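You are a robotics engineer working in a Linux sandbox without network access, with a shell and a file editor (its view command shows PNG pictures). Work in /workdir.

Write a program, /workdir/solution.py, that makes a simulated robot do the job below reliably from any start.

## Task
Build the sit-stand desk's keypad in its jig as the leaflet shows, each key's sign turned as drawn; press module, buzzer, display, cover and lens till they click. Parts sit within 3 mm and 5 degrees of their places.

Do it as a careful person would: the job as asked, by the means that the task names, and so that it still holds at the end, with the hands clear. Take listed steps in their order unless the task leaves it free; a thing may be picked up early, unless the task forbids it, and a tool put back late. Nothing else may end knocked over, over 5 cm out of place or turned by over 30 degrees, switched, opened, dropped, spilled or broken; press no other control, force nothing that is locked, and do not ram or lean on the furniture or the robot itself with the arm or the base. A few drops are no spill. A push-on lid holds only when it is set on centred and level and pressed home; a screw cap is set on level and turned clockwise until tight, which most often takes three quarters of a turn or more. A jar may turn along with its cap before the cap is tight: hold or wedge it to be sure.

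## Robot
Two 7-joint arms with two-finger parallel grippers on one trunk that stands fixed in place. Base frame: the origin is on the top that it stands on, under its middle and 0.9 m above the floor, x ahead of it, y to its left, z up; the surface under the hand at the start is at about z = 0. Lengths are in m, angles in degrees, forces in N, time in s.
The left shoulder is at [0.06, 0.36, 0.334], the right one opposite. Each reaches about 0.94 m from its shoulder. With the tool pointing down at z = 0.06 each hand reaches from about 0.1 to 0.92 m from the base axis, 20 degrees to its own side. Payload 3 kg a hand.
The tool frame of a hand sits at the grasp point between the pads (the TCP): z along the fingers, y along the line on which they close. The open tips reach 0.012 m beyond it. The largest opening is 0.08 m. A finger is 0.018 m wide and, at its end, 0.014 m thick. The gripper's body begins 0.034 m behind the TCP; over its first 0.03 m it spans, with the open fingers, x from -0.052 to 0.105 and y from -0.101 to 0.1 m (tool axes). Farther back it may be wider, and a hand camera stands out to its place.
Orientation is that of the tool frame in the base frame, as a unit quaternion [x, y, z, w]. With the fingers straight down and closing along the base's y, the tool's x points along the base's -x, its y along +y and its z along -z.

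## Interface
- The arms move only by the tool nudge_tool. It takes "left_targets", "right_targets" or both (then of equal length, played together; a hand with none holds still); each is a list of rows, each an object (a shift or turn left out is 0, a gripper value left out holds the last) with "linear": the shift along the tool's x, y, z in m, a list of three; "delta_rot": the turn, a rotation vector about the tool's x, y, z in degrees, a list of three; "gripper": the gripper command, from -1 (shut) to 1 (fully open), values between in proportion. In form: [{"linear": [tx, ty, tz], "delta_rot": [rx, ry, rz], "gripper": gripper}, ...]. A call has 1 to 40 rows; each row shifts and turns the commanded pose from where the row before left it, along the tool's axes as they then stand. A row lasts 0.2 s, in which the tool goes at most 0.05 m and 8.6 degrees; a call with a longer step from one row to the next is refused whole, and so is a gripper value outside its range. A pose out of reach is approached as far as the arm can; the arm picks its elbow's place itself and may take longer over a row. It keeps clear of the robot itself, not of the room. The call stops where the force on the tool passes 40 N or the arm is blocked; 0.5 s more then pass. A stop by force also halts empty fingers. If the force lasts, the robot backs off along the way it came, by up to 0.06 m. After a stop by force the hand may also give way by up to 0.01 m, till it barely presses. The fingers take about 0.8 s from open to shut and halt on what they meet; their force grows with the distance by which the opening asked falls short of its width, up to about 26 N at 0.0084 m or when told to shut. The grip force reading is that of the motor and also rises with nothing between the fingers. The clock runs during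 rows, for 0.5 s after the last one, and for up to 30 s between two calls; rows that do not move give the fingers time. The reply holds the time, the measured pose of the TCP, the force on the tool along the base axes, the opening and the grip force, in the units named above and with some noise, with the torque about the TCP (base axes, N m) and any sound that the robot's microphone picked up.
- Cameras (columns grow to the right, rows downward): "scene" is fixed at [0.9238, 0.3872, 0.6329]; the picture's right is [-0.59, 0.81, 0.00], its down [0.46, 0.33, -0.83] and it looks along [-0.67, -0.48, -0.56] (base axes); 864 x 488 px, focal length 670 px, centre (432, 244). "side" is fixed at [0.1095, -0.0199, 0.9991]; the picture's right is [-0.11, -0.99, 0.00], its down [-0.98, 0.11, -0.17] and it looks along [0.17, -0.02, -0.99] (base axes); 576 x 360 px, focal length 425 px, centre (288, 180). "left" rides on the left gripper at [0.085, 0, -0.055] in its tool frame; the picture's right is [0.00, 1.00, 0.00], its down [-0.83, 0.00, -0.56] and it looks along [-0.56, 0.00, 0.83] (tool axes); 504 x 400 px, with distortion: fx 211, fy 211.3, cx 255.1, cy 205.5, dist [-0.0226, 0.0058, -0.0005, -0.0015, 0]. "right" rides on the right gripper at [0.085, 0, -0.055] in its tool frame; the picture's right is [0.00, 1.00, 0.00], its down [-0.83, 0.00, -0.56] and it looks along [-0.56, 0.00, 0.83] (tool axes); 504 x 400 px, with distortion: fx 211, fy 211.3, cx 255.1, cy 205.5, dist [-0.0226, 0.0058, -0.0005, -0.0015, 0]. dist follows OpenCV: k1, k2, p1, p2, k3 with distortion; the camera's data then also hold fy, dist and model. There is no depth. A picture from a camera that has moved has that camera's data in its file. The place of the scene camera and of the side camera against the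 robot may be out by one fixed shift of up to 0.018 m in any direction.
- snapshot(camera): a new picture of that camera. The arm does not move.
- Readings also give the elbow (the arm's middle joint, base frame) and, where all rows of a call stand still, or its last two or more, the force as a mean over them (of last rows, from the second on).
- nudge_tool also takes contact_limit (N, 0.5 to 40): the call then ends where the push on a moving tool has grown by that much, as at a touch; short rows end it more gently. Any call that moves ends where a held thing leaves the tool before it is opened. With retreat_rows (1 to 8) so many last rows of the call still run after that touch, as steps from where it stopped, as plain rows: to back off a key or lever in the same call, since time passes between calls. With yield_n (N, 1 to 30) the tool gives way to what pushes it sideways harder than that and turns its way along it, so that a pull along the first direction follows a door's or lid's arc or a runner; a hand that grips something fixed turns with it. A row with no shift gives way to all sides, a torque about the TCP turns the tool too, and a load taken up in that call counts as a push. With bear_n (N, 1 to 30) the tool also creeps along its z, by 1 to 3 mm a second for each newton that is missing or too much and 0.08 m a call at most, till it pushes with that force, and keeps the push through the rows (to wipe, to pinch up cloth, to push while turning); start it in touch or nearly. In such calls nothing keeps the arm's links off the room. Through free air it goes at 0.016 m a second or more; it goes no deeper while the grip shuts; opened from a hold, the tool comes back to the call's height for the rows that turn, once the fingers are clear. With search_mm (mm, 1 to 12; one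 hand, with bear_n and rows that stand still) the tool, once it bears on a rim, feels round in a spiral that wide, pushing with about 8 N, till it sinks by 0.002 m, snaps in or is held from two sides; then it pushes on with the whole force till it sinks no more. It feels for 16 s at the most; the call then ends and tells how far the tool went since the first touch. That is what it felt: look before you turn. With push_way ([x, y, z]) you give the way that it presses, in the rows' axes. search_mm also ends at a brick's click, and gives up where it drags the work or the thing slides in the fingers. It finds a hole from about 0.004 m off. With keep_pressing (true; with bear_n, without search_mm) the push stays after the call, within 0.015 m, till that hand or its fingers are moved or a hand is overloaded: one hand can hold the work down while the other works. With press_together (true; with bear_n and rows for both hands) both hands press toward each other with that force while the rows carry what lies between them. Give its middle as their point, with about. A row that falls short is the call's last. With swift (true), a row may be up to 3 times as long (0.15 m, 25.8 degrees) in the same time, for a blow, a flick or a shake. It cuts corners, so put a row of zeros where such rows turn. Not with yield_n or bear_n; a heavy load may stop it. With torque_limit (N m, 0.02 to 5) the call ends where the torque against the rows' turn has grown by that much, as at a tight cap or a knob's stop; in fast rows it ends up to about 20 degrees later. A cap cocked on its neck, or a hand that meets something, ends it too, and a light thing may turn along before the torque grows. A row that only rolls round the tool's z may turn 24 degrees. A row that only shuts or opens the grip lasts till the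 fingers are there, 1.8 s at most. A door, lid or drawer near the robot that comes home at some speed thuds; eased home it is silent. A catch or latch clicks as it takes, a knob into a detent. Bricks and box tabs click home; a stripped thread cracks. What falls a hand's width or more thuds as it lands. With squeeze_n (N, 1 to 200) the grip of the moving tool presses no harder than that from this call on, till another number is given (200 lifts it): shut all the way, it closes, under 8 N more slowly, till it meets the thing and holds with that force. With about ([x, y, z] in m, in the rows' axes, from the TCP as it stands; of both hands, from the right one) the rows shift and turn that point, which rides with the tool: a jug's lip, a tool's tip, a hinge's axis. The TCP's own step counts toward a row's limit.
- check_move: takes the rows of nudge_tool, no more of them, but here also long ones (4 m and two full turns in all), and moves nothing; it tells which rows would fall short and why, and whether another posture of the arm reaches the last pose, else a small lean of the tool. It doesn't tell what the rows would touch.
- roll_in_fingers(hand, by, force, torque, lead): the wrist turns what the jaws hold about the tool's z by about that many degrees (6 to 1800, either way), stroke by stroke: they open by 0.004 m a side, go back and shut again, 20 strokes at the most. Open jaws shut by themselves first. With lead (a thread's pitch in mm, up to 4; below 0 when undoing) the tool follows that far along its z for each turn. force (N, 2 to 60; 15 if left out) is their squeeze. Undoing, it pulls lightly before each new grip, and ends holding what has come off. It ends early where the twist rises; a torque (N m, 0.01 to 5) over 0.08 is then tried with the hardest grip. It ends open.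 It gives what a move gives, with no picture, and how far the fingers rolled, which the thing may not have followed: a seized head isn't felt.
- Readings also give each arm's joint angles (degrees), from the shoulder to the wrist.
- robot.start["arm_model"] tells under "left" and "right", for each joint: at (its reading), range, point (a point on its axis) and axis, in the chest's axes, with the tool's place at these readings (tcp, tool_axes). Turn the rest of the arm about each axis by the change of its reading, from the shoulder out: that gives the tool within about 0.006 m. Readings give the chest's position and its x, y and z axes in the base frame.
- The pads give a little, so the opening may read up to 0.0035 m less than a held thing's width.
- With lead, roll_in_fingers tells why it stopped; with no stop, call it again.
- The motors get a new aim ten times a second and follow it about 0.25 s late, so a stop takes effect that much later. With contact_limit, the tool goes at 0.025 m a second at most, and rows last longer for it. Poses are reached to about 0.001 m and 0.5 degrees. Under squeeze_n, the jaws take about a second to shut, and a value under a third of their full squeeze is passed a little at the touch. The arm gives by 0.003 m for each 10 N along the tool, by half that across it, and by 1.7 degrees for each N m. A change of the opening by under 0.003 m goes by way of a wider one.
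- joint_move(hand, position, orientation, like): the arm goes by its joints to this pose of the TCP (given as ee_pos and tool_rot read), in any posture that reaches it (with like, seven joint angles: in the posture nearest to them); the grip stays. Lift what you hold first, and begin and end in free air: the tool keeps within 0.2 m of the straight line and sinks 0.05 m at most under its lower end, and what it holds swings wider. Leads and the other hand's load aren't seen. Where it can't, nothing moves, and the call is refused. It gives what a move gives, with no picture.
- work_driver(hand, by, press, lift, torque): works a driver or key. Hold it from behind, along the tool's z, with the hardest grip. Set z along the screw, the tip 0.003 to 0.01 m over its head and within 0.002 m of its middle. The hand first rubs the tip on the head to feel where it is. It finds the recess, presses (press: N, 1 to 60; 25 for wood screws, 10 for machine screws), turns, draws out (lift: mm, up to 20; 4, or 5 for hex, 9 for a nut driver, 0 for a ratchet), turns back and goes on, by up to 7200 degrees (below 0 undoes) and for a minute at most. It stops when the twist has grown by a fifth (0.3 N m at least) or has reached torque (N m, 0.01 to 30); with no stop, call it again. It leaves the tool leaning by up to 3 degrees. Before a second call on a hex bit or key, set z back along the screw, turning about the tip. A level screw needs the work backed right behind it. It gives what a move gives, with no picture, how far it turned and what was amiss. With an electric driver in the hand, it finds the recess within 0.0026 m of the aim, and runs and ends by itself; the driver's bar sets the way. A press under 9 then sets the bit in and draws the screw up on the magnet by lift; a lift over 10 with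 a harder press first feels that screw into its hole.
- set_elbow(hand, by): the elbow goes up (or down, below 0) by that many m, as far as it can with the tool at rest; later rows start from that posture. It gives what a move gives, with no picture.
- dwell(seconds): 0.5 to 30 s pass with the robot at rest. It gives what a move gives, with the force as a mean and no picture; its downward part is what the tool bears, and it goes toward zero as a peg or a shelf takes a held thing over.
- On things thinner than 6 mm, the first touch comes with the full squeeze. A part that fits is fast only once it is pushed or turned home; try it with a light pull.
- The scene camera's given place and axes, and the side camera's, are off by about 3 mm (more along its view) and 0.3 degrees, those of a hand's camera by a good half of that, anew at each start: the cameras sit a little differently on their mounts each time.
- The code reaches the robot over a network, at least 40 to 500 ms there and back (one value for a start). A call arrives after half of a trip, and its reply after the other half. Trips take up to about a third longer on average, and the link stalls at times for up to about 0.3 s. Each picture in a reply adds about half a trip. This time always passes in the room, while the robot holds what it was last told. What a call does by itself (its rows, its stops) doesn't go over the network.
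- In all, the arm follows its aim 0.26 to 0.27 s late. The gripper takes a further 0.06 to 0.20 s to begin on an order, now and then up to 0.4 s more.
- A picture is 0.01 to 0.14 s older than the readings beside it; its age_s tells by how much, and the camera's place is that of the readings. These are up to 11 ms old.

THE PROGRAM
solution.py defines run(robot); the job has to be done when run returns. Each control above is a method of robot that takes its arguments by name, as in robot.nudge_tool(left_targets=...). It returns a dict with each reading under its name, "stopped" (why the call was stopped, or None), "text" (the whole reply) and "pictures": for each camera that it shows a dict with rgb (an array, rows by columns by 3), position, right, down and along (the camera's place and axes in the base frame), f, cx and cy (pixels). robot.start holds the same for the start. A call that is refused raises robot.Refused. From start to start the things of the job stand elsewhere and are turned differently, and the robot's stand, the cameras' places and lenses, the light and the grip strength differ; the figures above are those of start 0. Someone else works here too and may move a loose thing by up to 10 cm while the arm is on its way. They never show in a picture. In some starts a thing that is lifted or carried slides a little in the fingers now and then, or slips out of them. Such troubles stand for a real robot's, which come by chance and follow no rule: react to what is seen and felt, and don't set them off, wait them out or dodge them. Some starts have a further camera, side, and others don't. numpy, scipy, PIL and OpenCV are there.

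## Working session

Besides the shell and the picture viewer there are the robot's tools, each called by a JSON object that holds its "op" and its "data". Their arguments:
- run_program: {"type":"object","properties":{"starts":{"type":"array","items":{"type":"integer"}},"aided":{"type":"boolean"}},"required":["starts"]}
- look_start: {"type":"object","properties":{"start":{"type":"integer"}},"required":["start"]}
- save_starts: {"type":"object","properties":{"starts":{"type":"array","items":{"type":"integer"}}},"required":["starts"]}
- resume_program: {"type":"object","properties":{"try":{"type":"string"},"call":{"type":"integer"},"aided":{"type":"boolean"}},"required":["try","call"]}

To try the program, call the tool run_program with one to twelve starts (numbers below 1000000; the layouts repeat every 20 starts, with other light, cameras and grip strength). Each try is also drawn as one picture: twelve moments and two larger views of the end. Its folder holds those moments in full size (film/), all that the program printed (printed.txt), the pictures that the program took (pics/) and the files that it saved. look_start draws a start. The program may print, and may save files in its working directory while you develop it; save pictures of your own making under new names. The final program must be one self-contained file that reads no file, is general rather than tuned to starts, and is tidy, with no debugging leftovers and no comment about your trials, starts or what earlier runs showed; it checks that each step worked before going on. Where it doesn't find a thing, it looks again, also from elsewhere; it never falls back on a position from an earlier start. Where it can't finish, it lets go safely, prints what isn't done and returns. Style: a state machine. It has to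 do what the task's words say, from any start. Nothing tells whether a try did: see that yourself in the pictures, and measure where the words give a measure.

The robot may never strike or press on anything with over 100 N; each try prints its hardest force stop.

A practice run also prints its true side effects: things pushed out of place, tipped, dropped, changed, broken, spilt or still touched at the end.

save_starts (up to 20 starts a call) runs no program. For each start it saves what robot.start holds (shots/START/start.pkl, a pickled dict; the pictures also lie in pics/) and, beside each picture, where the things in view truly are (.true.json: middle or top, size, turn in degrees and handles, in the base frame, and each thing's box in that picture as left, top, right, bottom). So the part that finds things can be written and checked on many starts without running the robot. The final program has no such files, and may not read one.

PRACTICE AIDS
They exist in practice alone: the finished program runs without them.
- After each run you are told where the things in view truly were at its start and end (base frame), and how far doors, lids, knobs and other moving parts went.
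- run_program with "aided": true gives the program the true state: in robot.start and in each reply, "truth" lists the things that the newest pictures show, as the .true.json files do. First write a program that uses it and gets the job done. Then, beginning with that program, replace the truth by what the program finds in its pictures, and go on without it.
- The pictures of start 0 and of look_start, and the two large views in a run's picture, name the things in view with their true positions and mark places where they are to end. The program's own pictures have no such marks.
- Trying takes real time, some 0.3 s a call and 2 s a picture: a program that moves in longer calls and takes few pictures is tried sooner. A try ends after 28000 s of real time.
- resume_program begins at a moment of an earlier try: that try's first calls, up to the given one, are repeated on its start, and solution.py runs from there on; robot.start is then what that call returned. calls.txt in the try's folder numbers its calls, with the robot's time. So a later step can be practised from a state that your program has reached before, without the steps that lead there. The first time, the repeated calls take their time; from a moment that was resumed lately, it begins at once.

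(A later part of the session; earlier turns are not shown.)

```bash
cd /workdir && sed -n 1,175p runs/028_start50/log.txt | cut -c1-220; ls runs/*/calls.pkl 2>/dev/null | head -50; ls shots | head -30; df -h /workdir | tail -1
```

```text
CLEAR_VIEW #0 t=0 cpu=0 right 
FIND_LEAFLET #2 t=10.0 cpu=0 left 
SURVEY #10 t=20.2 cpu=1 right 
   jig 200.07 99.99 15.96 0.04 -0.02 -90.19 [0.6042, 0.1423, -3.3585, 0.0045, -0.112, 0.142, -0.0103]
   [99 check] right hand would fall short: row 34, 35 (row 34: the arm would meet the other arm; short by 0.019 m and 2.0 degrees; no clear post
   [100 check] right hand would fall short: row 35 (row 35: the arm would meet the other arm; short by 0.032 m and 0.0 degrees; no clear posture 
   jig 199.80 100.06 15.87 0.04 0.03 -90.12 [-1.5182, 0.8367, -0.4415, -0.1813, 0.1041, 0.0736, -0.1571]
   found circuit board 379.74 235.09 16.99 0.00 0.00 -90.11 0.87
   found key frame 289.87 135.08 9.17 -0.00 0.00 89.80 0.83
   found cover 388.11 -168.65 9.10 0.23 -0.48 -75.04 0.77
   found key dome 434.00 77.49 0.68 0.00 -0.00 0.00 0.77
   found display 166.86 246.43 9.25 0.00 0.00 105.78 0.76
   found sit key 212.43 -216.85 6.56 23.46 1.54 99.32 0.74
   found key dome 357.85 379.24 9.16 0.00 0.00 0.00 0.74
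   found key dome 325.71 267.26 9.29 -0.00 0.00 0.00 0.73
   found key dome 269.88 33.15 9.04 0.00 -0.00 -0.00 0.71
   found lens 290.06 -161.79 16.90 0.00 -0.00 90.17 0.70
   found stand key 263.97 -84.79 9.17 0.00 0.00 -14.56 0.64
   found arrow key 273.28 -264.82 0.80 0.00 -0.00 151.83 0.75
   found radio module 181.77 342.44 9.36 0.00 -0.00 139.26 0.73
   found arrow key 225.08 -173.61 9.20 -0.00 -0.00 90.29 0.67
   found buzzer 156.13 397.88 9.13 -0.00 -0.00 0.00 0.78
NEXT_STEP #116 t=161.2 cpu=31 right 
CHOOSE_GRASP #116 t=161.2 cpu=31 right circuit board
   plan right circuit board direct cost 0.9 open 64 grasp 379.74 235.09 27.99 0.00 0.00 89.89
INSPECT #118 t=161.2 cpu=31 right circuit board
   measure circuit board 379.88 235.28 16.75 0.02 0.00 -90.13 0.80 moved 0.3 2
CHOOSE_GRASP #126 t=197.2 cpu=32 right circuit board
   plan right circuit board direct cost -0.8 open 64 grasp 379.88 235.28 27.75 0.02 0.00 89.87
PICK #127 t=197.2 cpu=32 right circuit board
   feel True  {'limit': 4, 'step': 0.004} 378.80 236.10 34.80 -0.16 -0.00 90.16 [-0.7, 0.1, 0.1]
   settle [-0.7, -0.1, -0.5] 0.2
   feel True  {'limit': 4} 379.80 235.20 27.10 0.16 -0.00 89.92 [0.0, -0.4, 0.2]
   closed 49.3
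   feel True  {'limit': 8, 'step': 0.004} 380.00 234.90 39.70 0.16 -0.00 89.92 [0.7, -0.3, 0.4]
CARRY #135 t=212.3 cpu=32 right circuit board
   inhand [0.1, 0.1, 0.1] [-0.0, -0.2, 0.1] 0.90 280
   inhand [0.1, 0.1, 0.1] [-0.0, -0.2, 0.1] 0.91 280
INSERT #138 t=215.3 cpu=32 right circuit board
   settle [-0.2, -0.5, -0.2] 0.1
   feel False   0.45 -0.24 2.95 -0.00 0.02 0.07 [-0.6, 0.9, 0.1]
CHECK #145 t=226.5 cpu=32 right circuit board
   [147 check] right hand would fall short: row 5 (row 5: the arm would meet the other arm; short by 0.009 m and 4.0 degrees; another posture of 
   [148 check] right hand would fall short: row 14 (row 14: the arm would meet the other arm; short by 0.017 m and 0.0 degrees; another posture o
   [149 check] right hand would fall short: row 5 (row 5: the arm would meet the other arm; short by 0.012 m and 4.0 degrees; no clear posture re
   [150 check] right hand would fall short: row 14 (row 14: the arm would meet the other arm; short by 0.013 m and 0.0 degrees; no clear posture 
   placed circuit board 0.64 -0.42 -0.16 0.22 0.08 0.05 0.87 2
NEXT_STEP #154 t=232.8 cpu=32 right circuit board
CHOOSE_GRASP #154 t=232.8 cpu=32 right radio module
   plan left radio module shift cost 8.0 open 31 grasp 187.53 340.03 26.19 18.94 45.19 -22.74
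INSPECT #157 t=242.2 cpu=32 left radio module
   measure radio module 182.37 342.01 9.42 0.00 -0.00 139.00 0.76 moved 0.7 2
CHOOSE_GRASP #165 t=252.6 cpu=33 left radio module
   plan left radio module shift cost 5.4 open 31 grasp 188.12 339.57 26.25 19.15 45.10 -23.00
PICK #166 t=252.6 cpu=33 left radio module
   feel True  {'limit': 4, 'step': 0.004} 193.80 336.70 31.10 18.76 45.17 -22.82 [-0.6, 0.6, 0.4]
   settle [0.3, 0.3, 0.4] 0.4
   feel True  {'limit': 4} 188.80 339.40 27.40 19.38 45.01 -22.94 [-0.2, -0.3, 0.3]
   settle [0.8, -0.2, 1.1] 0.3
   settle [0.8, -0.2, 1.1] 0.3
   settle [0.8, -0.2, 1.1] 0.3
   settle [0.8, -0.2, 1.1] 0.3
   closed 11.2
   feel True  {'limit': 8, 'step': 0.004} 188.50 339.50 33.00 19.38 45.01 -22.94 [-0.7, -0.2, 0.3]
LAY_DOWN #178 t=272.2 cpu=33 left radio module
   [180 check] left hand would fall short: row 1 (row 1: the arm would meet the robot's body; short by 0.019 m and 0.0 degrees; another posture o
   feel True   363.70 36.90 32.00 23.90 -41.18 -149.86 [-0.6, -0.5, -0.1]
   feel False  {'step': 0.001} 363.40 36.70 27.30 23.90 -41.18 -149.86 [-1.1, -0.4, 1.2]
CHOOSE_GRASP #186 t=288.6 cpu=33 left radio module
   plan right radio module direct cost 1.1 open 26 grasp 369.51 40.25 24.75 -0.72 1.24 30.14
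INSPECT #190 t=296.1 cpu=33 right radio module
   measure radio module 374.58 42.47 8.93 0.00 -0.00 28.24 0.63 moved 5.9 2
CHOOSE_GRASP #198 t=309.1 cpu=33 right radio module
   plan right radio module direct cost -1.1 open 26 grasp 374.58 42.47 24.43 0.00 -0.00 28.24
PICK #199 t=309.1 cpu=33 right radio module
   feel True  {'limit': 4, 'step': 0.004} 374.40 43.10 32.00 0.05 0.25 28.38 [-0.4, -0.1, 0.3]
   settle [-0.4, -0.5, 0.8] 0.3
   feel True  {'limit': 4} 374.50 42.30 24.80 -0.05 -0.25 28.38 [0.3, 0.3, -0.2]
   closed 10.9
   feel True  {'limit': 8, 'step': 0.004} 374.40 42.30 36.20 -0.05 -0.25 28.38 [0.0, 0.1, -0.4]
CARRY #207 t=323.2 cpu=33 right radio module
   inhand [0.2, 0.0, 0.4] [0.0, 0.7, 0.0] 0.67 43
   inhand [1.7, -0.0, -1.3] [0.0, -2.1, -0.0] 0.67 39
   guide circuit board 0.87 -0.66 -0.81 0.00 -0.00 -0.15
INSERT #210 t=326.9 cpu=33 right radio module
   settle [0.1, -0.5, -0.3] 0.2
   [215 nudge] heard: snap
   feel False   -0.31 -0.24 0.33 -0.00 -0.03 -0.18 [0.5, -0.2, 0.1]
CHECK #217 t=338.1 cpu=33 right radio module
   [219 check] right hand would fall short: row 7, 8, 9 (row 7: the arm would meet the robot's body; short by 0.007 m and 5.0 degrees; no clear p
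   [220 check] right hand would fall short: row 18, 19 (row 18: the arm would meet the robot's body; short by 0.011 m and 0.0 degrees; no clear p
   [221 check] right hand would fall short: row 11 (row 11: the arm would meet the robot's body; short by 0.029 m and 0.0 degrees; no clear postu
   [222 check] right hand would fall short: row 19 (row 19: the arm would meet the robot's body; short by 0.035 m and 0.0 degrees; no clear postu
   guide circuit board 0.33 -0.34 -0.83 0.00 -0.00 0.26
   placed radio module -1.10 -0.11 -0.87 0.51 2.36 0.02 0.71 2
NEXT_STEP #226 t=343.3 cpu=34 right radio module
CHOOSE_GRASP #226 t=343.3 cpu=34 right buzzer
   plan left buzzer shift cost 6.2 open 28 grasp 163.18 405.02 24.44 -22.81 53.19 23.22
INSPECT #229 t=368.3 cpu=49 left buzzer
   measure buzzer 157.21 397.16 8.99 -0.00 0.00 0.00 0.77 moved 1.3 2
CHOOSE_GRASP #237 t=378.1 cpu=49 left buzzer
   plan left buzzer shift cost 3.5 open 29 grasp 163.59 405.10 24.37 -22.83 53.28 23.19
PICK #238 t=378.1 cpu=63 left buzzer
   feel True  {'limit': 4, 'step': 0.004} 170.80 408.50 28.30 -22.41 53.16 22.77 [-0.7, 0.7, -0.9]
   settle [0.1, -0.1, -0.2] 0.3
   feel True  {'limit': 4} 164.10 405.70 24.50 -23.07 53.36 23.49 [0.0, 0.0, -0.5]
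   closed 0.1
PRINT buzzer: the fingers did not close on it
RECOVER #246 t=407.2 cpu=63 left buzzer
CHOOSE_GRASP #247 t=408.9 cpu=63 left buzzer
RECONSIDER #247 t=408.9 cpu=79 left buzzer
PRINT buzzer: there is no way to take it
   [251 set_e] left hand out of reach, approached as far as the arm can: row 1
   unwound left 189.70 416.60 42.20 -22.90 53.01 23.31 [-9.0, 19.0, -12.0, 160.0, 5.0, 60.0, -4.0] -> 379.60 149.90 299.50 -0.23 0.00 -0.34 [16.0, -28.0, 17.0, 151.0, 10.0, 56.0, 25.0]
SEARCH #252 t=433.7 cpu=79 left buzzer
   found buzzer 166.11 232.19 20.80 -22.89 4.52 -0.73 0.61
CHOOSE_GRASP #261 t=444.8 cpu=80 left buzzer
   plan right buzzer shift cost 2.0 open 25 grasp 167.25 233.28 36.34 10.12 3.80 88.08
INSPECT #264 t=451.8 cpu=81 right buzzer
   measure buzzer 166.47 234.18 29.09 154.32 -41.86 -29.33 0.56 moved 8.5 2
CHOOSE_GRASP #272 t=466.7 cpu=82 right buzzer
   plan right buzzer shift cost 15.5 open 25 grasp 167.01 230.07 36.98 26.16 3.64 87.04
INSPECT #273 t=466.7 cpu=84 right buzzer
   [274 check] right hand would fall short: row 3 (row 3: the arm would meet the other arm; short by 0.028 m and 4.0 degrees; no clear posture re
   [275 check] right hand would fall short: row 14 (row 14: the arm would meet the other arm; short by 0.016 m and 0.0 degrees; no clear posture 
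   [276 check] right hand would fall short: row 6, 7 (row 6: the arm would meet the other arm; short by 0.011 m and 5.0 degrees; no clear posture
   [277 check] right hand would fall short: row 18 (row 18: the arm would meet the other arm; short by 0.011 m and 0.0 degrees; no clear posture 
   measure buzzer 166.47 234.18 29.09 154.32 -41.86 -29.33 0.56 moved 0.0 2
   vanished display 166.86 246.43 9.25 0.00 0.00 105.78
CHOOSE_GRASP #284 t=477.9 cpu=84 right buzzer
SEARCH #284 t=477.9 cpu=84 right buzzer
CHOOSE_GRASP #285 t=481.3 cpu=84 right buzzer
SEARCH #285 t=481.3 cpu=84 right buzzer
   found display 227.74 246.99 9.30 -0.00 0.00 110.81 0.81
   found buzzer 124.95 389.61 1.35 -1.32 -10.78 -0.15 0.52
CHOOSE_GRASP #359 t=558.7 cpu=90 left buzzer
RECONSIDER #359 t=558.7 cpu=109 left buzzer
PRINT buzzer: there is no way to take it
   [363 set_e] left hand out of reach, approached as far as the arm can: row 1
   unwound left 410.60 235.50 117.50 33.87 -0.19 -90.08 [9.0, 6.0, 20.0, 148.0, -40.0, 52.0, -28.0] -> 379.70 150.30 300.00 0.00 0.00 0.23 [9.0, -29.0, 23.0, 151.0, 13.0, 57.0, 23.0]
SEARCH #364 t=592.0 cpu=109 left buzzer
   found buzzer 126.04 391.28 9.90 -177.44 -30.23 19.34 0.51
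CHOOSE_GRASP #368 t=597.0 cpu=110 left buzzer
RECONSIDER #368 t=597.0 cpu=126 left buzzer
PRINT buzzer: there is no way to take it
   [373 set_e] left hand out of reach, approached as far as the arm can: row 1
   unwound left 215.20 440.80 83.10 0.08 33.94 0.12 [-16.0, -7.0, -4.0, 174.0, -16.0, 47.0, -6.0] -> 380.40 149.80 299.50 -0.23 0.12 -0.23 [16.0, -28.0, 17.0, 151.0, 10.0, 57.0, 25.0]
SEARCH #374 t=627.6 cpu=126 left buzzer
   [379 check] left hand would fall short: row 9 (row 9: the arm would meet the robot's body; short by 0.004 m and 0.0 degrees; another posture o
   [381 check] left hand would fall short: row 9 (row 9: joint 4 at its end (1 is at the shoulder); short by 0.014 m and 0.0 degrees; another pos
   [382 check] left hand would fall short: row 3, 4 (row 3: the arm would meet the robot's body; short by 0.014 m and 0.0 degrees; another postur
   [383 check] left hand would fall short: row 15 (row 15: joint 4 at its end (1 is at the shoulder); short by 0.018 m and 0.0 degrees; another p
   [384 check] left hand would fall short: row 15 (row 15: joint 4 at its end (1 is at the shoulder); short by 0.018 m and 0.0 degrees; another p
   [385 check] left hand would fall short: row 16 (row 16: joint 4 at its end (1 is at the shoulder); short by 0.018 m and 0.0 degrees; another p
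   [386 check] left hand would fall short: row 9 (row 9: joint 4 at its end (1 is at the shoulder); short by 0.015 m and 0.0 degrees; another pos
   found buzzer 221.75 278.97 30.10 -159.43 -12.87 8.98 0.51
CHOOSE_GRASP #386 t=632.9 cpu=127 left buzzer
   plan left buzzer shift cost 18.5 open 25 grasp 227.83 282.67 37.24 -28.56 41.88 53.93
INSPECT #387 t=632.9 cpu=128 left buzzer
   measure buzzer 237.70 240.13 17.34 -110.00 -9.73 -173.30 0.64 moved 43.9 2
CHOOSE_GRASP #395 t=650.1 cpu=129 left buzzer
   plan left display shift cost 2.0 open 60 grasp 231.49 248.42 26.65 -13.50 35.52 20.81
INSPECT #396 t=650.1 cpu=151 left buzzer
   measure display 228.28 247.08 9.37 -0.00 0.00 110.64 0.95 moved 0.6 2
CHOOSE_GRASP #404 t=683.1 cpu=151 left buzzer
   plan left display shift cost 0.4 open 60 grasp 231.46 248.28 25.92 -13.40 35.56 20.64
PICK #405 t=683.1 cpu=173 left buzzer
   feel True  {'limit': 4, 'step': 0.004} 235.50 250.40 32.90 -13.46 35.36 21.08 [0.1, 1.0, 0.1]
   settle [0.4, 0.6, -0.5] 0.3
   feel True  {'limit': 4} 231.20 248.10 26.20 -13.08 35.46 20.58 [0.0, -0.9, -0.6]
   closed 45.1
   feel True  {'limit': 8, 'step': 0.004} 230.90 248.50 37.70 -13.08 35.46 20.58 [-0.6, 0.6, -0.3]
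LAY_DOWN #413 t=718.8 cpu=173 left buzzer
   feel True   368.00 39.10 30.00 19.34 -32.85 -149.57 [-1.0, 0.0, 0.2]
   feel False  {'step': 0.001} 367.50 38.90 26.10 19.20 -32.78 -149.57 [0.0, 0.5, 0.5]
runs/005_start0/calls.pkl
runs/006_start0/calls.pkl
runs/008_start0/calls.pkl
runs/009_start0/calls.pkl
runs/010_start0/calls.pkl
runs/011_start22/calls.pkl
runs/011_start24/calls.pkl
runs/012_start22/calls.pkl
runs/012_start24/calls.pkl
runs/012_start25/calls.pkl
runs/012_start27/calls.pkl
runs/012_start29/calls.pkl
runs/012_start33/calls.pkl
runs/012_start34/calls.pkl
runs/012_start37/calls.pkl
runs/013_start20/calls.pkl
runs/013_start21/calls.pkl
runs/017_start23/calls.pkl
runs/018_start24/calls.pkl
runs/019_start25/calls.pkl
runs/020_start33/calls.pkl
runs/020_start36/calls.pkl
runs/020_start37/calls.pkl
runs/020_start38/calls.pkl
runs/023_start36/calls.pkl
runs/027_start43/calls.pkl
runs/027_start48/calls.pkl
runs/027_start52/calls.pkl
runs/027_start59/calls.pkl
0
1
10
11
12
13
14
15
16
17
18
19
2
3
4
5
6
7
8
9
/dev/vda        252G  2.3G   79G   3% /
```

```bash
cd /workdir && sed -n 44,150p runs/028_start53/log.txt | cut -c1-200
```

```text
   feel False   0.06 -0.82 2.17 -0.00 0.01 0.22 [-0.5, 0.4, 0.1]
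CHECK #144 t=193.3 cpu=32 right circuit board
   placed circuit board -0.50 -0.70 -0.38 -0.39 0.01 0.05 0.87 2
NEXT_STEP #149 t=197.6 cpu=32 right circuit board
CHOOSE_GRASP #149 t=197.6 cpu=32 right radio module
   plan right radio module shift cost 3.1 open 79 grasp 184.31 301.47 25.06 21.83 11.05 116.84
INSPECT #150 t=197.6 cpu=45 right radio module
   measure radio module 156.24 298.84 8.90 0.00 0.00 33.25 0.71 moved 0.8 2
CHOOSE_GRASP #158 t=220.9 cpu=46 right radio module
   [162 check] left hand would fall short: row 14 (row 14: the arm would meet the robot's body; short by 0.019 m and 0.0 degrees; no clear postur
   [163 check] left hand would fall short: row 29 (row 29: the arm would meet the robot's body; short by 0.017 m and 0.0 degrees; no clear postur
   [164 check] left hand would fall short: row 16 (row 16: the arm would meet the robot's body; short by 0.013 m and 0.0 degrees; no clear postur
   [165 check] left hand would fall short: row 33 (row 33: the arm would meet the robot's body; short by 0.015 m and 0.0 degrees; no clear postur
   [166 check] right hand would fall short: row 23 (row 23: the arm would meet the robot's body; short by 0.019 m and 0.0 degrees; no clear postu
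   [167 check] right hand would fall short: row 32 (row 32: the arm would meet the robot's body; short by 0.016 m and 0.0 degrees; no clear postu
   [168 check] right hand would fall short: row 23 (row 23: the arm would meet the robot's body; short by 0.013 m and 0.0 degrees; no clear postu
   [169 check] right hand would fall short: row 33 (row 33: the arm would meet the robot's body; short by 0.014 m and 0.0 degrees; no clear postu
   [170 check] left hand would fall short: row 11 (row 11: the arm would meet the robot's body; short by 0.004 m and 0.0 degrees; no clear postur
   [171 check] left hand would fall short: row 28 (row 28: the arm would meet the robot's body; short by 0.005 m and 0.0 degrees; no clear postur
   [172 check] left hand would fall short: row 12 (row 12: the arm would meet the robot's body; short by 0.007 m and 0.0 degrees; no clear postur
   [173 check] left hand would fall short: row 30 (row 30: the arm would meet the robot's body; short by 0.007 m and 0.0 degrees; no clear postur
   [174 check] right hand would fall short: row 23 (row 23: the arm would meet the robot's body; short by 0.004 m and 0.0 degrees; no clear postu
   plan right key dome shift cost 5.0 open 30 grasp 186.42 351.39 24.41 0.00 49.00 0.00
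INSPECT #175 t=254.0 cpu=69 right radio module
   measure key dome 182.18 351.08 9.41 0.00 0.00 -0.00 0.79 moved 0.7 1
CHOOSE_GRASP #180 t=271.4 cpu=69 right radio module
   plan right key dome shift cost 2.2 open 30 grasp 187.07 351.08 24.46 0.00 49.00 -0.00
PICK #181 t=271.4 cpu=89 right radio module
   feel True  {'limit': 4, 'step': 0.004} 192.30 350.60 29.80 0.52 49.13 -0.38 [-0.6, -0.4, -0.4]
   settle [0.1, -0.2, 0.3] 0.1
   feel True  {'limit': 4} 187.40 350.40 23.50 -0.05 49.03 0.13 [-0.2, 0.3, 0.4]
   settle [0.5, -0.7, -0.8] 0.2
   settle [-0.3, -0.1, -0.9] 0.1
   settle [0.6, 0.7, 0.5] 0.2
   settle [0.5, 0.7, 0.3] 0.2
   closed 13.7
   feel True  {'limit': 8, 'step': 0.004} 187.90 350.90 37.60 -0.05 49.03 0.13 [-0.1, -0.5, 0.3]
LAY_DOWN #193 t=308.7 cpu=89 right radio module
   feel True   279.70 -15.50 27.60 -47.62 0.42 90.00 [-0.7, 0.3, 0.5]
   feel False  {'step': 0.001} 279.20 -15.10 24.50 -47.55 0.50 90.00 [-0.1, -0.6, 0.1]
CHOOSE_GRASP #200 t=321.6 cpu=89 right radio module
   [203 check] left hand would fall short: row 14 (row 14: the arm would meet the robot's body; short by 0.007 m and 0.0 degrees; no clear postur
   [204 check] left hand would fall short: row 32 (row 32: the arm would meet the robot's body; short by 0.006 m and 0.0 degrees; no clear postur
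   [205 check] right hand would fall short: row 23 (row 23: the arm would meet the robot's body; short by 0.004 m and 0.0 degrees; no clear postu
   [206 check] right hand would fall short: row 32 (row 32: the arm would meet the robot's body; short by 0.004 m and 0.0 degrees; no clear postu
RECONSIDER #206 t=345.9 cpu=107 right radio module
PRINT radio module: there is no way to take it
   [210 set_e] right hand out of reach, approached as far as the arm can: row 1
   unwound right 299.70 -618.90 203.40 -0.34 0.00 -0.11 [-156.0, 69.0, 106.0, 157.0, -68.0, 77.0, 1.0] -> 380.40 -150.20 300.10 0.11 0.23 0.00 [16.0, -28.0, 17.0, 151.0, 10.0, 57.0, 25.0]
SEARCH #211 t=360.2 cpu=107 right radio module
   found radio module 155.92 298.91 8.93 -0.00 -0.00 34.46 0.55
CHOOSE_GRASP #220 t=369.8 cpu=108 right radio module
   [223 check] left hand would fall short: row 14 (row 14: the arm would meet the robot's body; short by 0.006 m and 0.0 degrees; no clear postur
   [224 check] left hand would fall short: row 32 (row 32: the arm would meet the robot's body; short by 0.006 m and 0.0 degrees; no clear postur
   plan right radio module shift cost 6.0 open 80 grasp 173.89 317.79 26.78 25.91 46.15 -29.32
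INSPECT #225 t=398.5 cpu=126 right radio module
   measure radio module 156.20 298.86 9.02 -0.00 0.00 33.30 0.58 moved 0.3 2
CHOOSE_GRASP #232 t=410.9 cpu=127 right radio module
   [233 check] right hand would fall short: row 13, 14, 15, 16, 17, 18, 19, 20, 21, 22, 23, 24, 25, 26, 28 (row 13: the arm would meet the robot'
   plan right radio module shift cost 3.0 open 79 grasp 184.85 300.74 25.04 21.93 11.09 116.82
INSPECT #234 t=410.9 cpu=137 right radio module
   measure radio module 156.26 298.86 8.91 0.00 0.00 34.10 0.72 moved 0.1 2
CHOOSE_GRASP #241 t=431.8 cpu=138 right radio module
   plan right radio module shift cost 1.4 open 79 grasp 184.64 300.98 25.01 21.84 11.02 116.78
PICK #242 t=431.8 cpu=149 right radio module
   feel True  {'limit': 4, 'step': 0.004} 186.60 299.10 31.60 21.97 11.33 117.05 [-0.6, 0.5, -0.1]
   settle [-0.1, 0.4, 0.7] 0.4
   feel True  {'limit': 4} 185.20 301.60 25.20 21.56 10.91 117.11 [-0.2, -0.3, 0.2]
   closed 16.6
   feel True  {'limit': 8, 'step': 0.004} 185.10 301.00 37.20 21.56 10.91 117.11 [-0.1, 0.1, -1.1]
LAY_DOWN #250 t=459.9 cpu=149 right radio module
   feel True   290.60 32.70 29.30 20.83 -11.84 60.00 [-0.3, -0.1, 0.6]
   feel False  {'step': 0.001} 290.90 32.00 24.90 20.83 -11.84 60.00 [-0.2, 0.2, 1.0]
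CHOOSE_GRASP #257 t=470.6 cpu=149 right radio module
   [258 check] right hand would fall short: row 9 (row 9: the arm would meet the other arm; short by 0.015 m and 2.0 degrees; another posture of 
   [259 check] right hand would fall short: row 16 (row 16: the arm would meet the other arm; short by 0.015 m and 0.0 degrees; another posture o
   [260 check] right hand would fall short: row 20, 21 (row 20: the arm would meet the other arm; short by 0.003 m and 2.0 degrees; no clear post
   [261 check] right hand would fall short: row 28 (row 28: the arm would meet the other arm; short by 0.018 m and 0.0 degrees; no clear posture 
   [262 check] right hand would fall short: row 13 (row 13: the arm would meet the other arm; short by 0.017 m and 4.0 degrees; another posture o
   [263 check] right hand would fall short: row 20 (row 20: the arm would meet the other arm; short by 0.018 m and 0.0 degrees; another posture o
   [264 check] right hand would fall short: row 30, 31, 32, 33, 35 (row 30: the arm would meet the robot's body; short by 0.007 m and 7.0 degrees
   [265 check] right hand would fall short: row 21, 22 (row 21: the arm would meet the other arm; short by 0.017 m and 0.0 degrees; no clear post
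   [266 check] right hand would fall short: row 9 (row 9: the arm would meet the other arm; short by 0.012 m and 2.0 degrees; another posture of 
   [267 check] right hand would fall short: row 16 (row 16: the arm would meet the other arm; short by 0.014 m and 0.0 degrees; another posture o
   [268 check] right hand would fall short: row 21 (row 21: the arm would meet the other arm; short by 0.012 m and 6.0 degrees; no clear posture 
   [269 check] right hand would fall short: row 28 (row 28: the arm would meet the other arm; short by 0.016 m and 0.0 degrees; no clear posture 
   [270 check] right hand would fall short: row 9 (row 9: the arm would meet the other arm; short by 0.016 m and 3.0 degrees; no clear posture re
   [271 check] right hand would fall short: row 16 (row 16: the arm would meet the other arm; short by 0.017 m and 0.0 degrees; no clear posture 
   [272 check] right hand would fall short: row 13 (row 13: the arm would meet the other arm; short by 0.015 m and 4.0 degrees; another posture o
   [273 check] right hand would fall short: row 20 (row 20: the arm would meet the other arm; short by 0.016 m and 0.0 degrees; another posture o
   [274 check] right hand would fall short: row 32, 33, 35 (row 32: the arm would meet the robot's body; short by 0.008 m and 7.0 degrees; no cle
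   [275 check] right hand would fall short: row 21, 22 (row 21: the arm would meet the other arm; short by 0.014 m and 0.0 degrees; no clear post
   [276 check] right hand would fall short: row 20, 21 (row 20: the arm would meet the other arm; short by 0.005 m and 3.0 degrees; no clear post
   [277 check] right hand would fall short: row 28 (row 28: the arm would meet the other arm; short by 0.021 m and 0.0 degrees; no clear posture 
   [278 check] right hand would fall short: row 13 (row 13: the arm would meet the other arm; short by 0.018 m and 5.0 degrees; no clear posture 
   [279 check] right hand would fall short: row 20 (row 20: the arm would meet the other arm; short by 0.021 m and 0.0 degrees; no clear posture 
   [280 check] right hand would fall short: row 29, 30, 31, 32, 33, 35 (row 29: the arm would meet the robot's body; short by 0.004 m and 3.0 deg
   [281 check] right hand would fall short: row 21, 22 (row 21: the arm would meet the other arm; short by 0.019 m and 0.0 degrees; no clear post
   plan right radio module shift cost -0.2 open 32 grasp 295.23 39.51 24.67 22.60 -12.86 60.00
INSPECT #282 t=470.6 cpu=150 right radio module
   measure radio module 297.04 43.18 8.84 0.00 -0.00 -28.28 0.59 moved 2.0 2
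CHOOSE_GRASP #289 t=485.4 cpu=150 right radio module
   plan right radio module shift cost -0.3 open 32 grasp 296.06 41.35 24.50 22.90 -12.32 61.72
PICK #290 t=485.4 cpu=151 right radio module
   feel True  {'limit': 4, 'step': 0.004} 295.00 39.30 32.30 22.85 -12.46 61.93 [0.4, -0.9, -0.3]
   settle [1.0, -0.6, -0.8] 0.5
   feel True  {'limit': 4} 295.30 41.50 24.50 23.16 -12.33 61.34 [1.0, -0.4, -0.3]
```

```bash
cd /workdir && sed -n 150,310p runs/028_start53/log.txt | grep -v -E "feel|settle|closed" | cut -c1-170 | head -70; echo ======; grep -n -E "plan|measure|placed|PRINT|found" runs/023_start33/log.txt | sed -n 15,60p | cut -c1-150
```

```text
LAY_DOWN #299 t=501.1 cpu=151 right radio module
CHOOSE_GRASP #306 t=509.9 cpu=151 right radio module
   plan right radio module shift cost -0.3 open 32 grasp 294.37 38.52 24.28 22.58 -12.88 60.34
INSPECT #307 t=509.9 cpu=152 right radio module
   measure radio module 295.22 40.24 8.99 0.00 -0.00 -28.99 0.67 moved 0.4 2
CHOOSE_GRASP #314 t=517.5 cpu=152 right radio module
   plan right radio module shift cost -0.3 open 32 grasp 294.21 38.43 24.64 22.74 -12.60 61.01
PICK #315 t=517.5 cpu=153 right radio module
LAY_DOWN #324 t=532.7 cpu=153 right radio module
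CHOOSE_GRASP #331 t=541.4 cpu=153 right radio module
   plan right radio module shift cost -0.3 open 32 grasp 294.30 38.40 24.65 22.54 -12.95 59.87
INSPECT #332 t=541.4 cpu=154 right radio module
   measure radio module 295.44 40.73 8.93 0.34 -0.07 -30.06 0.64 moved 0.5 2
CHOOSE_GRASP #339 t=549.1 cpu=154 right radio module
   plan right radio module shift cost -0.3 open 32 grasp 294.42 38.90 24.58 22.55 -12.93 59.92
PICK #340 t=549.1 cpu=155 right radio module
LAY_DOWN #349 t=564.9 cpu=155 right radio module
CHOOSE_GRASP #356 t=573.6 cpu=155 right radio module
   plan right radio module shift cost -0.3 open 32 grasp 293.78 38.55 24.28 22.46 -13.11 59.97
INSPECT #357 t=573.6 cpu=156 right radio module
   measure radio module 294.95 40.75 8.61 0.23 -0.26 -30.82 0.68 moved 0.4 2
CHOOSE_GRASP #364 t=581.2 cpu=156 right radio module
   plan right radio module shift cost -0.3 open 32 grasp 293.85 38.96 24.26 22.28 -13.41 59.20
PICK #365 t=581.2 cpu=157 right radio module
LAY_DOWN #374 t=596.6 cpu=157 right radio module
CHOOSE_GRASP #381 t=605.3 cpu=157 right radio module
   plan right radio module shift cost -0.3 open 32 grasp 292.89 37.50 24.77 22.36 -13.26 59.87
INSPECT #382 t=605.3 cpu=158 right radio module
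   measure radio module 294.10 39.50 8.94 0.00 -0.00 -30.03 0.71 moved 0.8 2
CHOOSE_GRASP #389 t=613.1 cpu=158 right radio module
   plan right radio module shift cost -0.3 open 32 grasp 293.06 37.70 24.59 22.51 -13.01 59.97
PICK #390 t=613.1 cpu=159 right radio module
LAY_DOWN #399 t=628.5 cpu=159 right radio module
CHOOSE_GRASP #406 t=637.4 cpu=159 right radio module
   plan right radio module shift cost -0.3 open 32 grasp 295.23 38.50 24.29 22.62 -12.82 60.23
INSPECT #407 t=637.4 cpu=159 right radio module
   measure radio module 296.02 40.24 8.89 0.00 -0.00 -31.50 0.55 moved 0.3 2
CHOOSE_GRASP #414 t=645.4 cpu=160 right radio module
   plan right radio module shift cost -0.3 open 32 grasp 294.94 38.47 24.54 22.17 -13.59 58.50
PICK #415 t=645.4 cpu=160 right radio module
LAY_DOWN #424 t=660.4 cpu=160 right radio module
CHOOSE_GRASP #431 t=669.4 cpu=161 right radio module
   plan right radio module shift cost -0.3 open 32 grasp 294.11 38.38 24.45 22.49 -13.04 59.87
INSPECT #432 t=669.4 cpu=161 right radio module
   measure radio module 295.11 40.12 8.94 0.00 -0.00 -29.53 0.63 moved 0.2 2
CHOOSE_GRASP #439 t=677.5 cpu=161 right radio module
   plan right radio module shift cost -0.3 open 32 grasp 294.09 38.32 24.59 22.62 -12.81 60.47
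PICK #440 t=677.5 cpu=162 right radio module
LAY_DOWN #449 t=692.7 cpu=162 right radio module
CHOOSE_GRASP #456 t=701.4 cpu=162 right radio module
   plan right radio module shift cost -0.3 open 32 grasp 293.17 38.61 24.28 22.61 -12.83 59.97
INSPECT #457 t=701.4 cpu=163 right radio module
   measure radio module 294.32 40.66 8.84 0.00 -0.00 -31.25 0.63 moved 0.4 2
CHOOSE_GRASP #464 t=709.5 cpu=163 right radio module
   plan right radio module shift cost -0.3 open 32 grasp 293.25 38.88 24.49 22.23 -13.49 58.75
PICK #465 t=709.5 cpu=164 right radio module
LAY_DOWN #474 t=724.3 cpu=164 right radio module
CHOOSE_GRASP #481 t=733.1 cpu=164 right radio module
   plan right radio module shift cost -0.3 open 32 grasp 294.81 37.65 24.20 22.44 -13.14 59.61
INSPECT #482 t=733.1 cpu=165 right radio module
   measure radio module 296.03 40.23 8.59 0.24 -0.12 -29.67 0.62 moved 0.8 2
CHOOSE_GRASP #489 t=741.3 cpu=165 right radio module
   plan right radio module shift cost -0.3 open 32 grasp 295.00 38.41 24.24 22.60 -12.86 60.32
PICK #490 t=741.3 cpu=166 right radio module
LAY_DOWN #499 t=756.5 cpu=166 right radio module
CHOOSE_GRASP #506 t=765.5 cpu=166 right radio module
   plan right radio module shift cost -0.3 open 32 grasp 293.63 39.05 24.84 22.59 -12.87 60.66
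INSPECT #507 t=765.5 cpu=166 right radio module
   measure radio module 294.64 39.90 8.47 0.18 -0.27 -29.68 0.69 moved 1.4 2
CHOOSE_GRASP #514 t=773.8 cpu=167 right radio module
======
20:   found buzzer 224.94 354.10 9.10 -0.00 -0.00 0.00 0.81
23:   plan right circuit board direct cost 1.2 open 64 grasp 380.08 284.92 28.23 -0.00 -0.00 90.08
25:   measure circuit board 379.96 285.30 16.69 0.01 0.00 -90.20 0.85 moved 0.7 2
27:   plan right circuit board direct cost -0.5 open 64 grasp 379.96 285.30 27.69 0.01 0.00 89.80
41:   placed circuit board -0.14 0.39 -0.23 -0.73 0.13 0.30 0.89 2
44:   plan right radio module shift cost 2.9 open 79 grasp 184.83 301.23 24.94 21.80 11.04 116.86
46:   measure radio module 156.59 298.72 8.93 0.00 0.00 34.44 0.76 moved 0.5 2
48:   plan right radio module shift cost 1.3 open 79 grasp 185.22 300.70 24.74 22.00 11.05 116.67
60:   plan right radio module direct cost 1.9 open 26 grasp 279.41 -18.97 23.55 -0.93 -0.62 29.78
62:   measure radio module 277.76 -15.86 9.07 0.00 -0.00 29.52 0.68 moved 4.0 2
64:   plan right radio module direct cost 0.3 open 26 grasp 277.76 -15.86 24.57 0.00 -0.00 29.52
83:   placed radio module 0.29 0.06 0.93 0.26 0.28 -0.37 0.71 2
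86:   plan right buzzer direct cost 5.4 open 25 grasp 227.54 352.60 24.60 -0.00 -0.00 150.00
88:   measure buzzer 224.62 354.43 8.97 -0.00 -0.00 0.01 0.69 moved 0.5 1
90:   plan right buzzer direct cost 3.8 open 25 grasp 227.22 352.93 24.47 -0.00 -0.00 150.01
108:   placed buzzer -0.45 0.04 0.32 -0.42 -0.24 -0.00 0.74 2
111:   plan left display shift cost 1.6 open 60 grasp 301.94 453.39 24.24 -12.45 15.65 38.50
113:   measure display 300.82 452.75 9.05 0.00 -0.00 127.94 0.78 moved 0.3 2
115:   plan left display shift cost -0.4 open 60 grasp 301.69 453.43 24.29 -12.30 15.77 37.94
125:   plan right display direct cost 1.8 open 60 grasp 295.69 59.14 24.54 -0.24 0.20 90.28
127:   measure display 295.72 58.89 8.91 0.00 0.00 0.02 0.73 moved 0.2 2
129:   plan right display direct cost -0.7 open 60 grasp 295.72 58.89 24.41 0.00 0.00 90.02
147:   placed display -0.05 -0.51 0.85 2.83 -0.01 0.38 0.69 2
150:   plan left key dome shift cost 2.7 open 30 grasp 174.06 446.68 24.09 -24.50 42.44 30.00
152:   measure key dome 170.43 443.91 9.06 -0.00 0.00 -0.01 0.73 moved 0.7 1
154:   plan left key dome shift cost 0.6 open 30 grasp 174.66 446.36 24.11 -24.49 42.44 29.99
166:   plan right key dome direct cost 1.0 open 30 grasp 294.84 60.00 23.79 -0.79 0.39 44.95
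168:   measure key dome 295.30 60.82 8.86 0.00 -0.00 -150.06 0.75 moved 1.2 2
170:   plan right key dome direct cost -1.3 open 30 grasp 295.30 60.82 23.86 0.00 -0.00 44.94
187:   placed key dome -0.43 -0.12 -0.10 -1.19 2.00 0.00 0.73 2
190:   plan left key dome shift cost 3.1 open 30 grasp 186.88 351.09 24.27 0.00 49.00 -0.00
192:   measure key dome 182.38 351.04 9.23 0.00 0.00 -0.01 0.78 moved 0.4 2
194:   plan left key dome shift cost 0.8 open 30 grasp 187.27 351.04 24.27 0.01 49.00 -0.01
205:   plan right key dome direct cost 1.0 open 30 grasp 295.14 59.71 24.13 -1.04 0.27 45.18
207:   measure key dome 295.25 60.18 9.04 0.00 -0.00 -119.83 0.74 moved 0.8 2
209:   plan right key dome direct cost -1.3 open 30 grasp 295.25 60.18 24.04 0.00 -0.00 45.17
225:   placed key dome -0.07 0.28 0.16 -0.72 2.18 -0.00 0.64 2
228:   plan right key dome shift cost 20.0 open 23 grasp 123.05 63.64 16.42 -2.71 18.01 179.43
230:   measure key dome 122.61 63.21 10.36 54.96 166.84 143.48 0.71 moved 1.0 2
232:   plan right key dome shift cost 18.4 open 30 grasp 125.73 63.43 19.83 -1.27 26.00 179.69
245:   found key dome 255.89 -36.41 16.93 46.51 -77.05 121.12 0.61
247:   plan right key dome shift cost 1.9 open 30 grasp 252.04 -38.73 25.95 13.44 -22.26 31.12
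249:   measure key dome 255.41 -36.49 16.60 45.72 -77.52 120.53 0.73 moved 0.6 2
251:   plan right key dome shift cost 0.3 open 30 grasp 251.54 -38.77 25.62 13.21 -22.39 30.53
261:   found key dome 251.55 -39.57 9.05 -0.00 -0.00 -0.00 0.65
263:   plan right key dome direct cost 0.2 open 30 grasp 251.55 -39.57 24.05 -0.00 -0.00 60.00
```

```bash
cd /workdir && sed -n 323,440p runs/028_start51/log.txt | cut -c1-190 | head -60; sed -n 1,25p runs/028_start57/log.txt | cut -c1-220; sed -n 70,112p runs/028_start44/log.txt | cut -c1-200
```

```text
NEXT_STEP #572 t=735.7 cpu=42 right arrow key
CHOOSE_GRASP #572 t=735.7 cpu=42 right sit key
   plan right sit key direct cost 1.7 open 29 grasp 411.18 -321.35 29.01 -0.00 -0.00 23.41
INSPECT #574 t=735.7 cpu=42 right sit key
   measure sit key 413.98 -319.78 9.23 -0.00 -0.00 -156.57 0.60 moved 0.4 2
CHOOSE_GRASP #581 t=744.6 cpu=42 right sit key
   plan right sit key shift cost 0.4 open 40 grasp 413.98 -319.78 25.08 0.00 -0.00 113.43
INSPECT #582 t=744.6 cpu=43 right sit key
   measure sit key 413.81 -320.01 8.98 -0.00 0.00 -156.69 0.64 moved 0.4 2
CHOOSE_GRASP #590 t=756.6 cpu=43 right sit key
   plan right sit key direct cost 1.6 open 29 grasp 411.05 -321.19 28.98 -0.00 0.00 23.31
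INSPECT #591 t=756.6 cpu=43 right sit key
   measure sit key 413.97 -319.94 8.98 -0.00 0.00 -156.72 0.68 moved 0.2 2
CHOOSE_GRASP #599 t=767.5 cpu=43 right sit key
   plan right sit key shift cost 0.4 open 40 grasp 413.97 -319.94 24.83 -0.00 0.00 113.28
INSPECT #600 t=767.5 cpu=44 right sit key
   measure sit key 413.86 -320.16 9.11 -0.00 0.00 -156.62 0.72 moved 0.3 2
CHOOSE_GRASP #608 t=779.6 cpu=44 right sit key
   plan right sit key direct cost 1.6 open 29 grasp 411.11 -321.35 29.11 -0.00 0.00 23.38
INSPECT #609 t=779.6 cpu=44 right sit key
   measure sit key 413.99 -319.98 9.25 -0.00 0.00 -157.01 0.73 moved 0.3 2
CHOOSE_GRASP #617 t=790.6 cpu=44 right sit key
   plan right sit key shift cost 0.4 open 40 grasp 413.99 -319.98 25.10 -0.00 0.00 112.99
INSPECT #618 t=790.6 cpu=45 right sit key
   measure sit key 413.84 -320.11 9.30 -0.00 0.00 -157.07 0.71 moved 0.2 2
CHOOSE_GRASP #626 t=802.8 cpu=45 right sit key
   plan right sit key direct cost 1.6 open 29 grasp 411.08 -321.27 29.31 -0.00 0.00 22.93
INSPECT #627 t=802.8 cpu=45 right sit key
   measure sit key 413.98 -319.98 9.33 -0.00 0.00 -157.08 0.69 moved 0.2 2
CHOOSE_GRASP #635 t=813.8 cpu=45 right sit key
   plan right sit key shift cost 0.4 open 40 grasp 413.98 -319.97 25.18 -0.00 0.00 112.92
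INSPECT #636 t=813.8 cpu=46 right sit key
   measure sit key 413.71 -320.17 9.31 -0.00 0.00 -156.76 0.67 moved 0.3 2
CHOOSE_GRASP #644 t=825.9 cpu=46 right sit key
   plan right sit key direct cost 1.6 open 29 grasp 410.95 -321.35 29.31 -0.00 0.00 23.24
INSPECT #645 t=825.9 cpu=46 right sit key
   measure sit key 414.12 -319.83 8.92 -0.00 -0.00 -156.86 0.67 moved 0.7 2
CHOOSE_GRASP #653 t=836.7 cpu=46 right sit key
   plan right sit key shift cost 0.4 open 40 grasp 414.12 -319.83 24.77 -0.00 0.00 113.14
INSPECT #654 t=836.7 cpu=47 right sit key
   measure sit key 413.65 -320.10 8.96 0.00 -0.00 -157.03 0.64 moved 0.5 2
CHOOSE_GRASP #662 t=848.9 cpu=47 right sit key
   plan right sit key direct cost 1.6 open 29 grasp 410.88 -321.27 28.96 0.00 -0.00 22.97
INSPECT #663 t=848.9 cpu=47 right sit key
   measure sit key 414.06 -319.85 9.11 -0.00 -0.00 -157.16 0.64 moved 0.5 2
CHOOSE_GRASP #671 t=859.9 cpu=47 right sit key
   plan right sit key shift cost 0.4 open 40 grasp 414.06 -319.85 24.96 -0.00 0.00 112.84
INSPECT #672 t=859.9 cpu=48 right sit key
   measure sit key 413.74 -320.04 8.89 -0.00 0.00 -156.62 0.63 moved 0.4 2
CHOOSE_GRASP #680 t=872.0 cpu=48 right sit key
   plan right sit key direct cost 1.6 open 29 grasp 410.98 -321.23 28.89 -0.00 0.00 23.38
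INSPECT #681 t=872.0 cpu=48 right sit key
   measure sit key 414.18 -319.72 8.80 -0.00 0.00 -156.35 0.61 moved 0.6 2
CHOOSE_GRASP #689 t=882.9 cpu=49 right sit key
   plan right sit key shift cost 0.4 open 40 grasp 414.18 -319.72 24.65 -0.00 0.00 113.65
INSPECT #690 t=882.9 cpu=49 right sit key
   measure sit key 413.57 -319.99 8.83 -0.00 0.00 -156.66 0.68 moved 0.7 2
CHOOSE_GRASP #698 t=895.2 cpu=49 right sit key
   plan right sit key direct cost 1.6 open 29 grasp 410.81 -321.17 28.83 -0.00 0.00 23.34
INSPECT #699 t=895.2 cpu=50 right sit key
CLEAR_VIEW #0 t=0 cpu=0 right 
FIND_LEAFLET #2 t=8.7 cpu=0 left 
SURVEY #10 t=18.4 cpu=1 right 
PRINT Preparing: the jig cannot be measured
RECOVER #104 t=119.7 cpu=7 left 
SURVEY #105 t=121.4 cpu=7 left 
   jig 249.71 -50.35 15.65 -0.05 0.01 -90.33 [0.7638, 0.7306, 3.3442, -0.0865, -0.0698, 0.2171, -0.1396]
   jig 249.96 -50.99 15.64 -0.07 -0.02 -89.92 [0.0111, 3.5738, -2.4815, 0.1904, 0.3155, 0.0879, -0.0394]
   found key frame 339.97 -15.77 8.99 0.00 -0.00 89.78 0.82
   found circuit board 429.90 84.00 17.20 -0.00 0.00 -89.88 0.71
   found cover 429.97 -185.31 9.25 -0.00 0.00 -90.14 0.57
   found key dome 194.85 285.85 0.67 0.00 -0.00 0.00 0.77
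   found lens 340.30 -312.06 16.87 -0.00 0.00 89.90 0.69
   found key dome 187.95 10.59 9.46 -7.10 -87.82 85.14 0.68
   found key dome 393.07 256.83 9.17 0.00 -0.00 -0.00 0.65
   found stand key 218.81 -227.06 9.01 0.00 -0.00 -122.50 0.64
   found key dome 175.83 -112.79 10.04 -90.10 155.82 -119.93 0.62
   found sit key 201.91 -346.71 9.06 -0.00 -0.00 16.85 0.60
   found display 205.09 157.82 8.92 -0.00 -0.00 121.42 0.59
   found arrow key 304.85 -241.34 9.08 -0.00 0.00 59.68 0.55
   found radio module 485.05 -25.61 0.50 -0.00 -0.00 94.73 0.54
   found arrow key 209.91 -295.79 8.79 0.00 0.00 -23.41 0.51
   found buzzer 200.89 48.99 9.05 0.00 0.00 0.00 0.63
NEXT_STEP #221 t=259.1 cpu=41 left 
CHOOSE_GRASP #221 t=259.1 cpu=41 left circuit board
NEXT_STEP #198 t=296.0 cpu=35 right radio module
CHOOSE_GRASP #198 t=296.0 cpu=35 right buzzer
   plan right buzzer shift cost 21.1 open 18 grasp 491.37 129.47 15.89 -22.00 -38.11 150.00
INSPECT #199 t=296.0 cpu=37 right buzzer
   measure buzzer 494.03 127.72 9.90 172.86 -50.20 -32.39 0.80 moved 0.2 2
CHOOSE_GRASP #206 t=306.9 cpu=37 right buzzer
   plan right buzzer shift cost 19.4 open 18 grasp 491.13 129.39 15.86 -22.00 -38.11 150.00
PICK #207 t=306.9 cpu=38 right buzzer
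   feel False  {'limit': 4, 'step': 0.004} 484.80 131.60 22.90 -22.33 -37.63 149.77 [-0.2, -0.4, 1.4]
PRINT buzzer: the fingers met something on the way down
RECOVER #209 t=312.7 cpu=38 right buzzer
CHOOSE_GRASP #210 t=314.5 cpu=38 right buzzer
   plan right buzzer shift cost 20.9 open 18 grasp 491.13 126.04 15.86 22.00 -38.10 -150.00
INSPECT #211 t=314.5 cpu=39 right buzzer
   measure buzzer 493.81 127.46 9.92 164.51 -73.05 -47.88 0.84 moved 0.3 2
CHOOSE_GRASP #218 t=324.9 cpu=40 right buzzer
   plan right buzzer shift cost 19.3 open 18 grasp 490.91 125.78 15.89 22.00 -38.11 -150.00
PICK #219 t=324.9 cpu=40 right buzzer
   feel False  {'limit': 4, 'step': 0.004} 484.70 124.00 22.70 22.04 -38.14 -150.25 [2.6, 0.5, 0.5]
PRINT buzzer: the fingers met something on the way down
RECOVER #221 t=330.7 cpu=40 right buzzer
CHOOSE_GRASP #222 t=332.5 cpu=40 right buzzer
   [226 set_e] right hand out of reach, approached as far as the arm can: row 1
   unwound right 463.50 110.80 48.50 22.05 -38.00 -150.13 [24.0, 39.0, 24.0, 116.0, -131.0, 27.0, -46.0] -> 379.70 -150.30 299.70 0.00 0.00 0.23 [16.0, -28.0, 16.0, 151.0, 9.0, 57.0, 26.0]
   plan left buzzer shift cost 21.4 open 18 grasp 490.91 125.78 15.89 22.00 -38.11 -150.00
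INSPECT #230 t=351.2 cpu=42 left buzzer
   measure buzzer 494.04 127.19 9.90 141.61 -111.12 -76.24 0.85 moved 0.3 2
CHOOSE_GRASP #238 t=364.3 cpu=42 left buzzer
   plan left buzzer shift cost 18.9 open 18 grasp 491.13 125.51 15.87 22.00 -38.11 -150.01
PICK #239 t=364.3 cpu=43 left buzzer
   feel False  {'limit': 4, 'step': 0.004} 484.30 120.70 23.10 21.84 -37.93 -150.01 [-0.8, 0.5, 1.8]
PRINT buzzer: the fingers met something on the way down
RECOVER #241 t=370.2 cpu=43 left buzzer
CHOOSE_GRASP #242 t=372.0 cpu=43 left buzzer
   plan left buzzer shift cost 21.1 open 25 grasp 493.09 127.44 15.40 -4.66 -17.39 -15.01
INSPECT #243 t=372.0 cpu=45 left buzzer
   measure buzzer 494.89 127.33 9.77 -66.98 -161.94 135.07 0.74 moved 0.9 2
CHOOSE_GRASP #251 t=386.9 cpu=45 left buzzer
   plan left buzzer shift cost 18.4 open 25 grasp 493.20 127.71 16.43 -4.09 -17.54 -15.13
PICK #252 t=386.9 cpu=46 left buzzer
   feel True  {'limit': 4, 'step': 0.004} 491.90 128.30 23.10 -4.27 -17.89 -15.37 [-0.7, -0.1, -0.3]
   settle [-0.3, 0.5, -0.5] 0.3
   feel True  {'limit': 4} 493.10 127.50 17.30 -3.82 -17.37 -15.13 [0.6, -0.8, -0.2]
```

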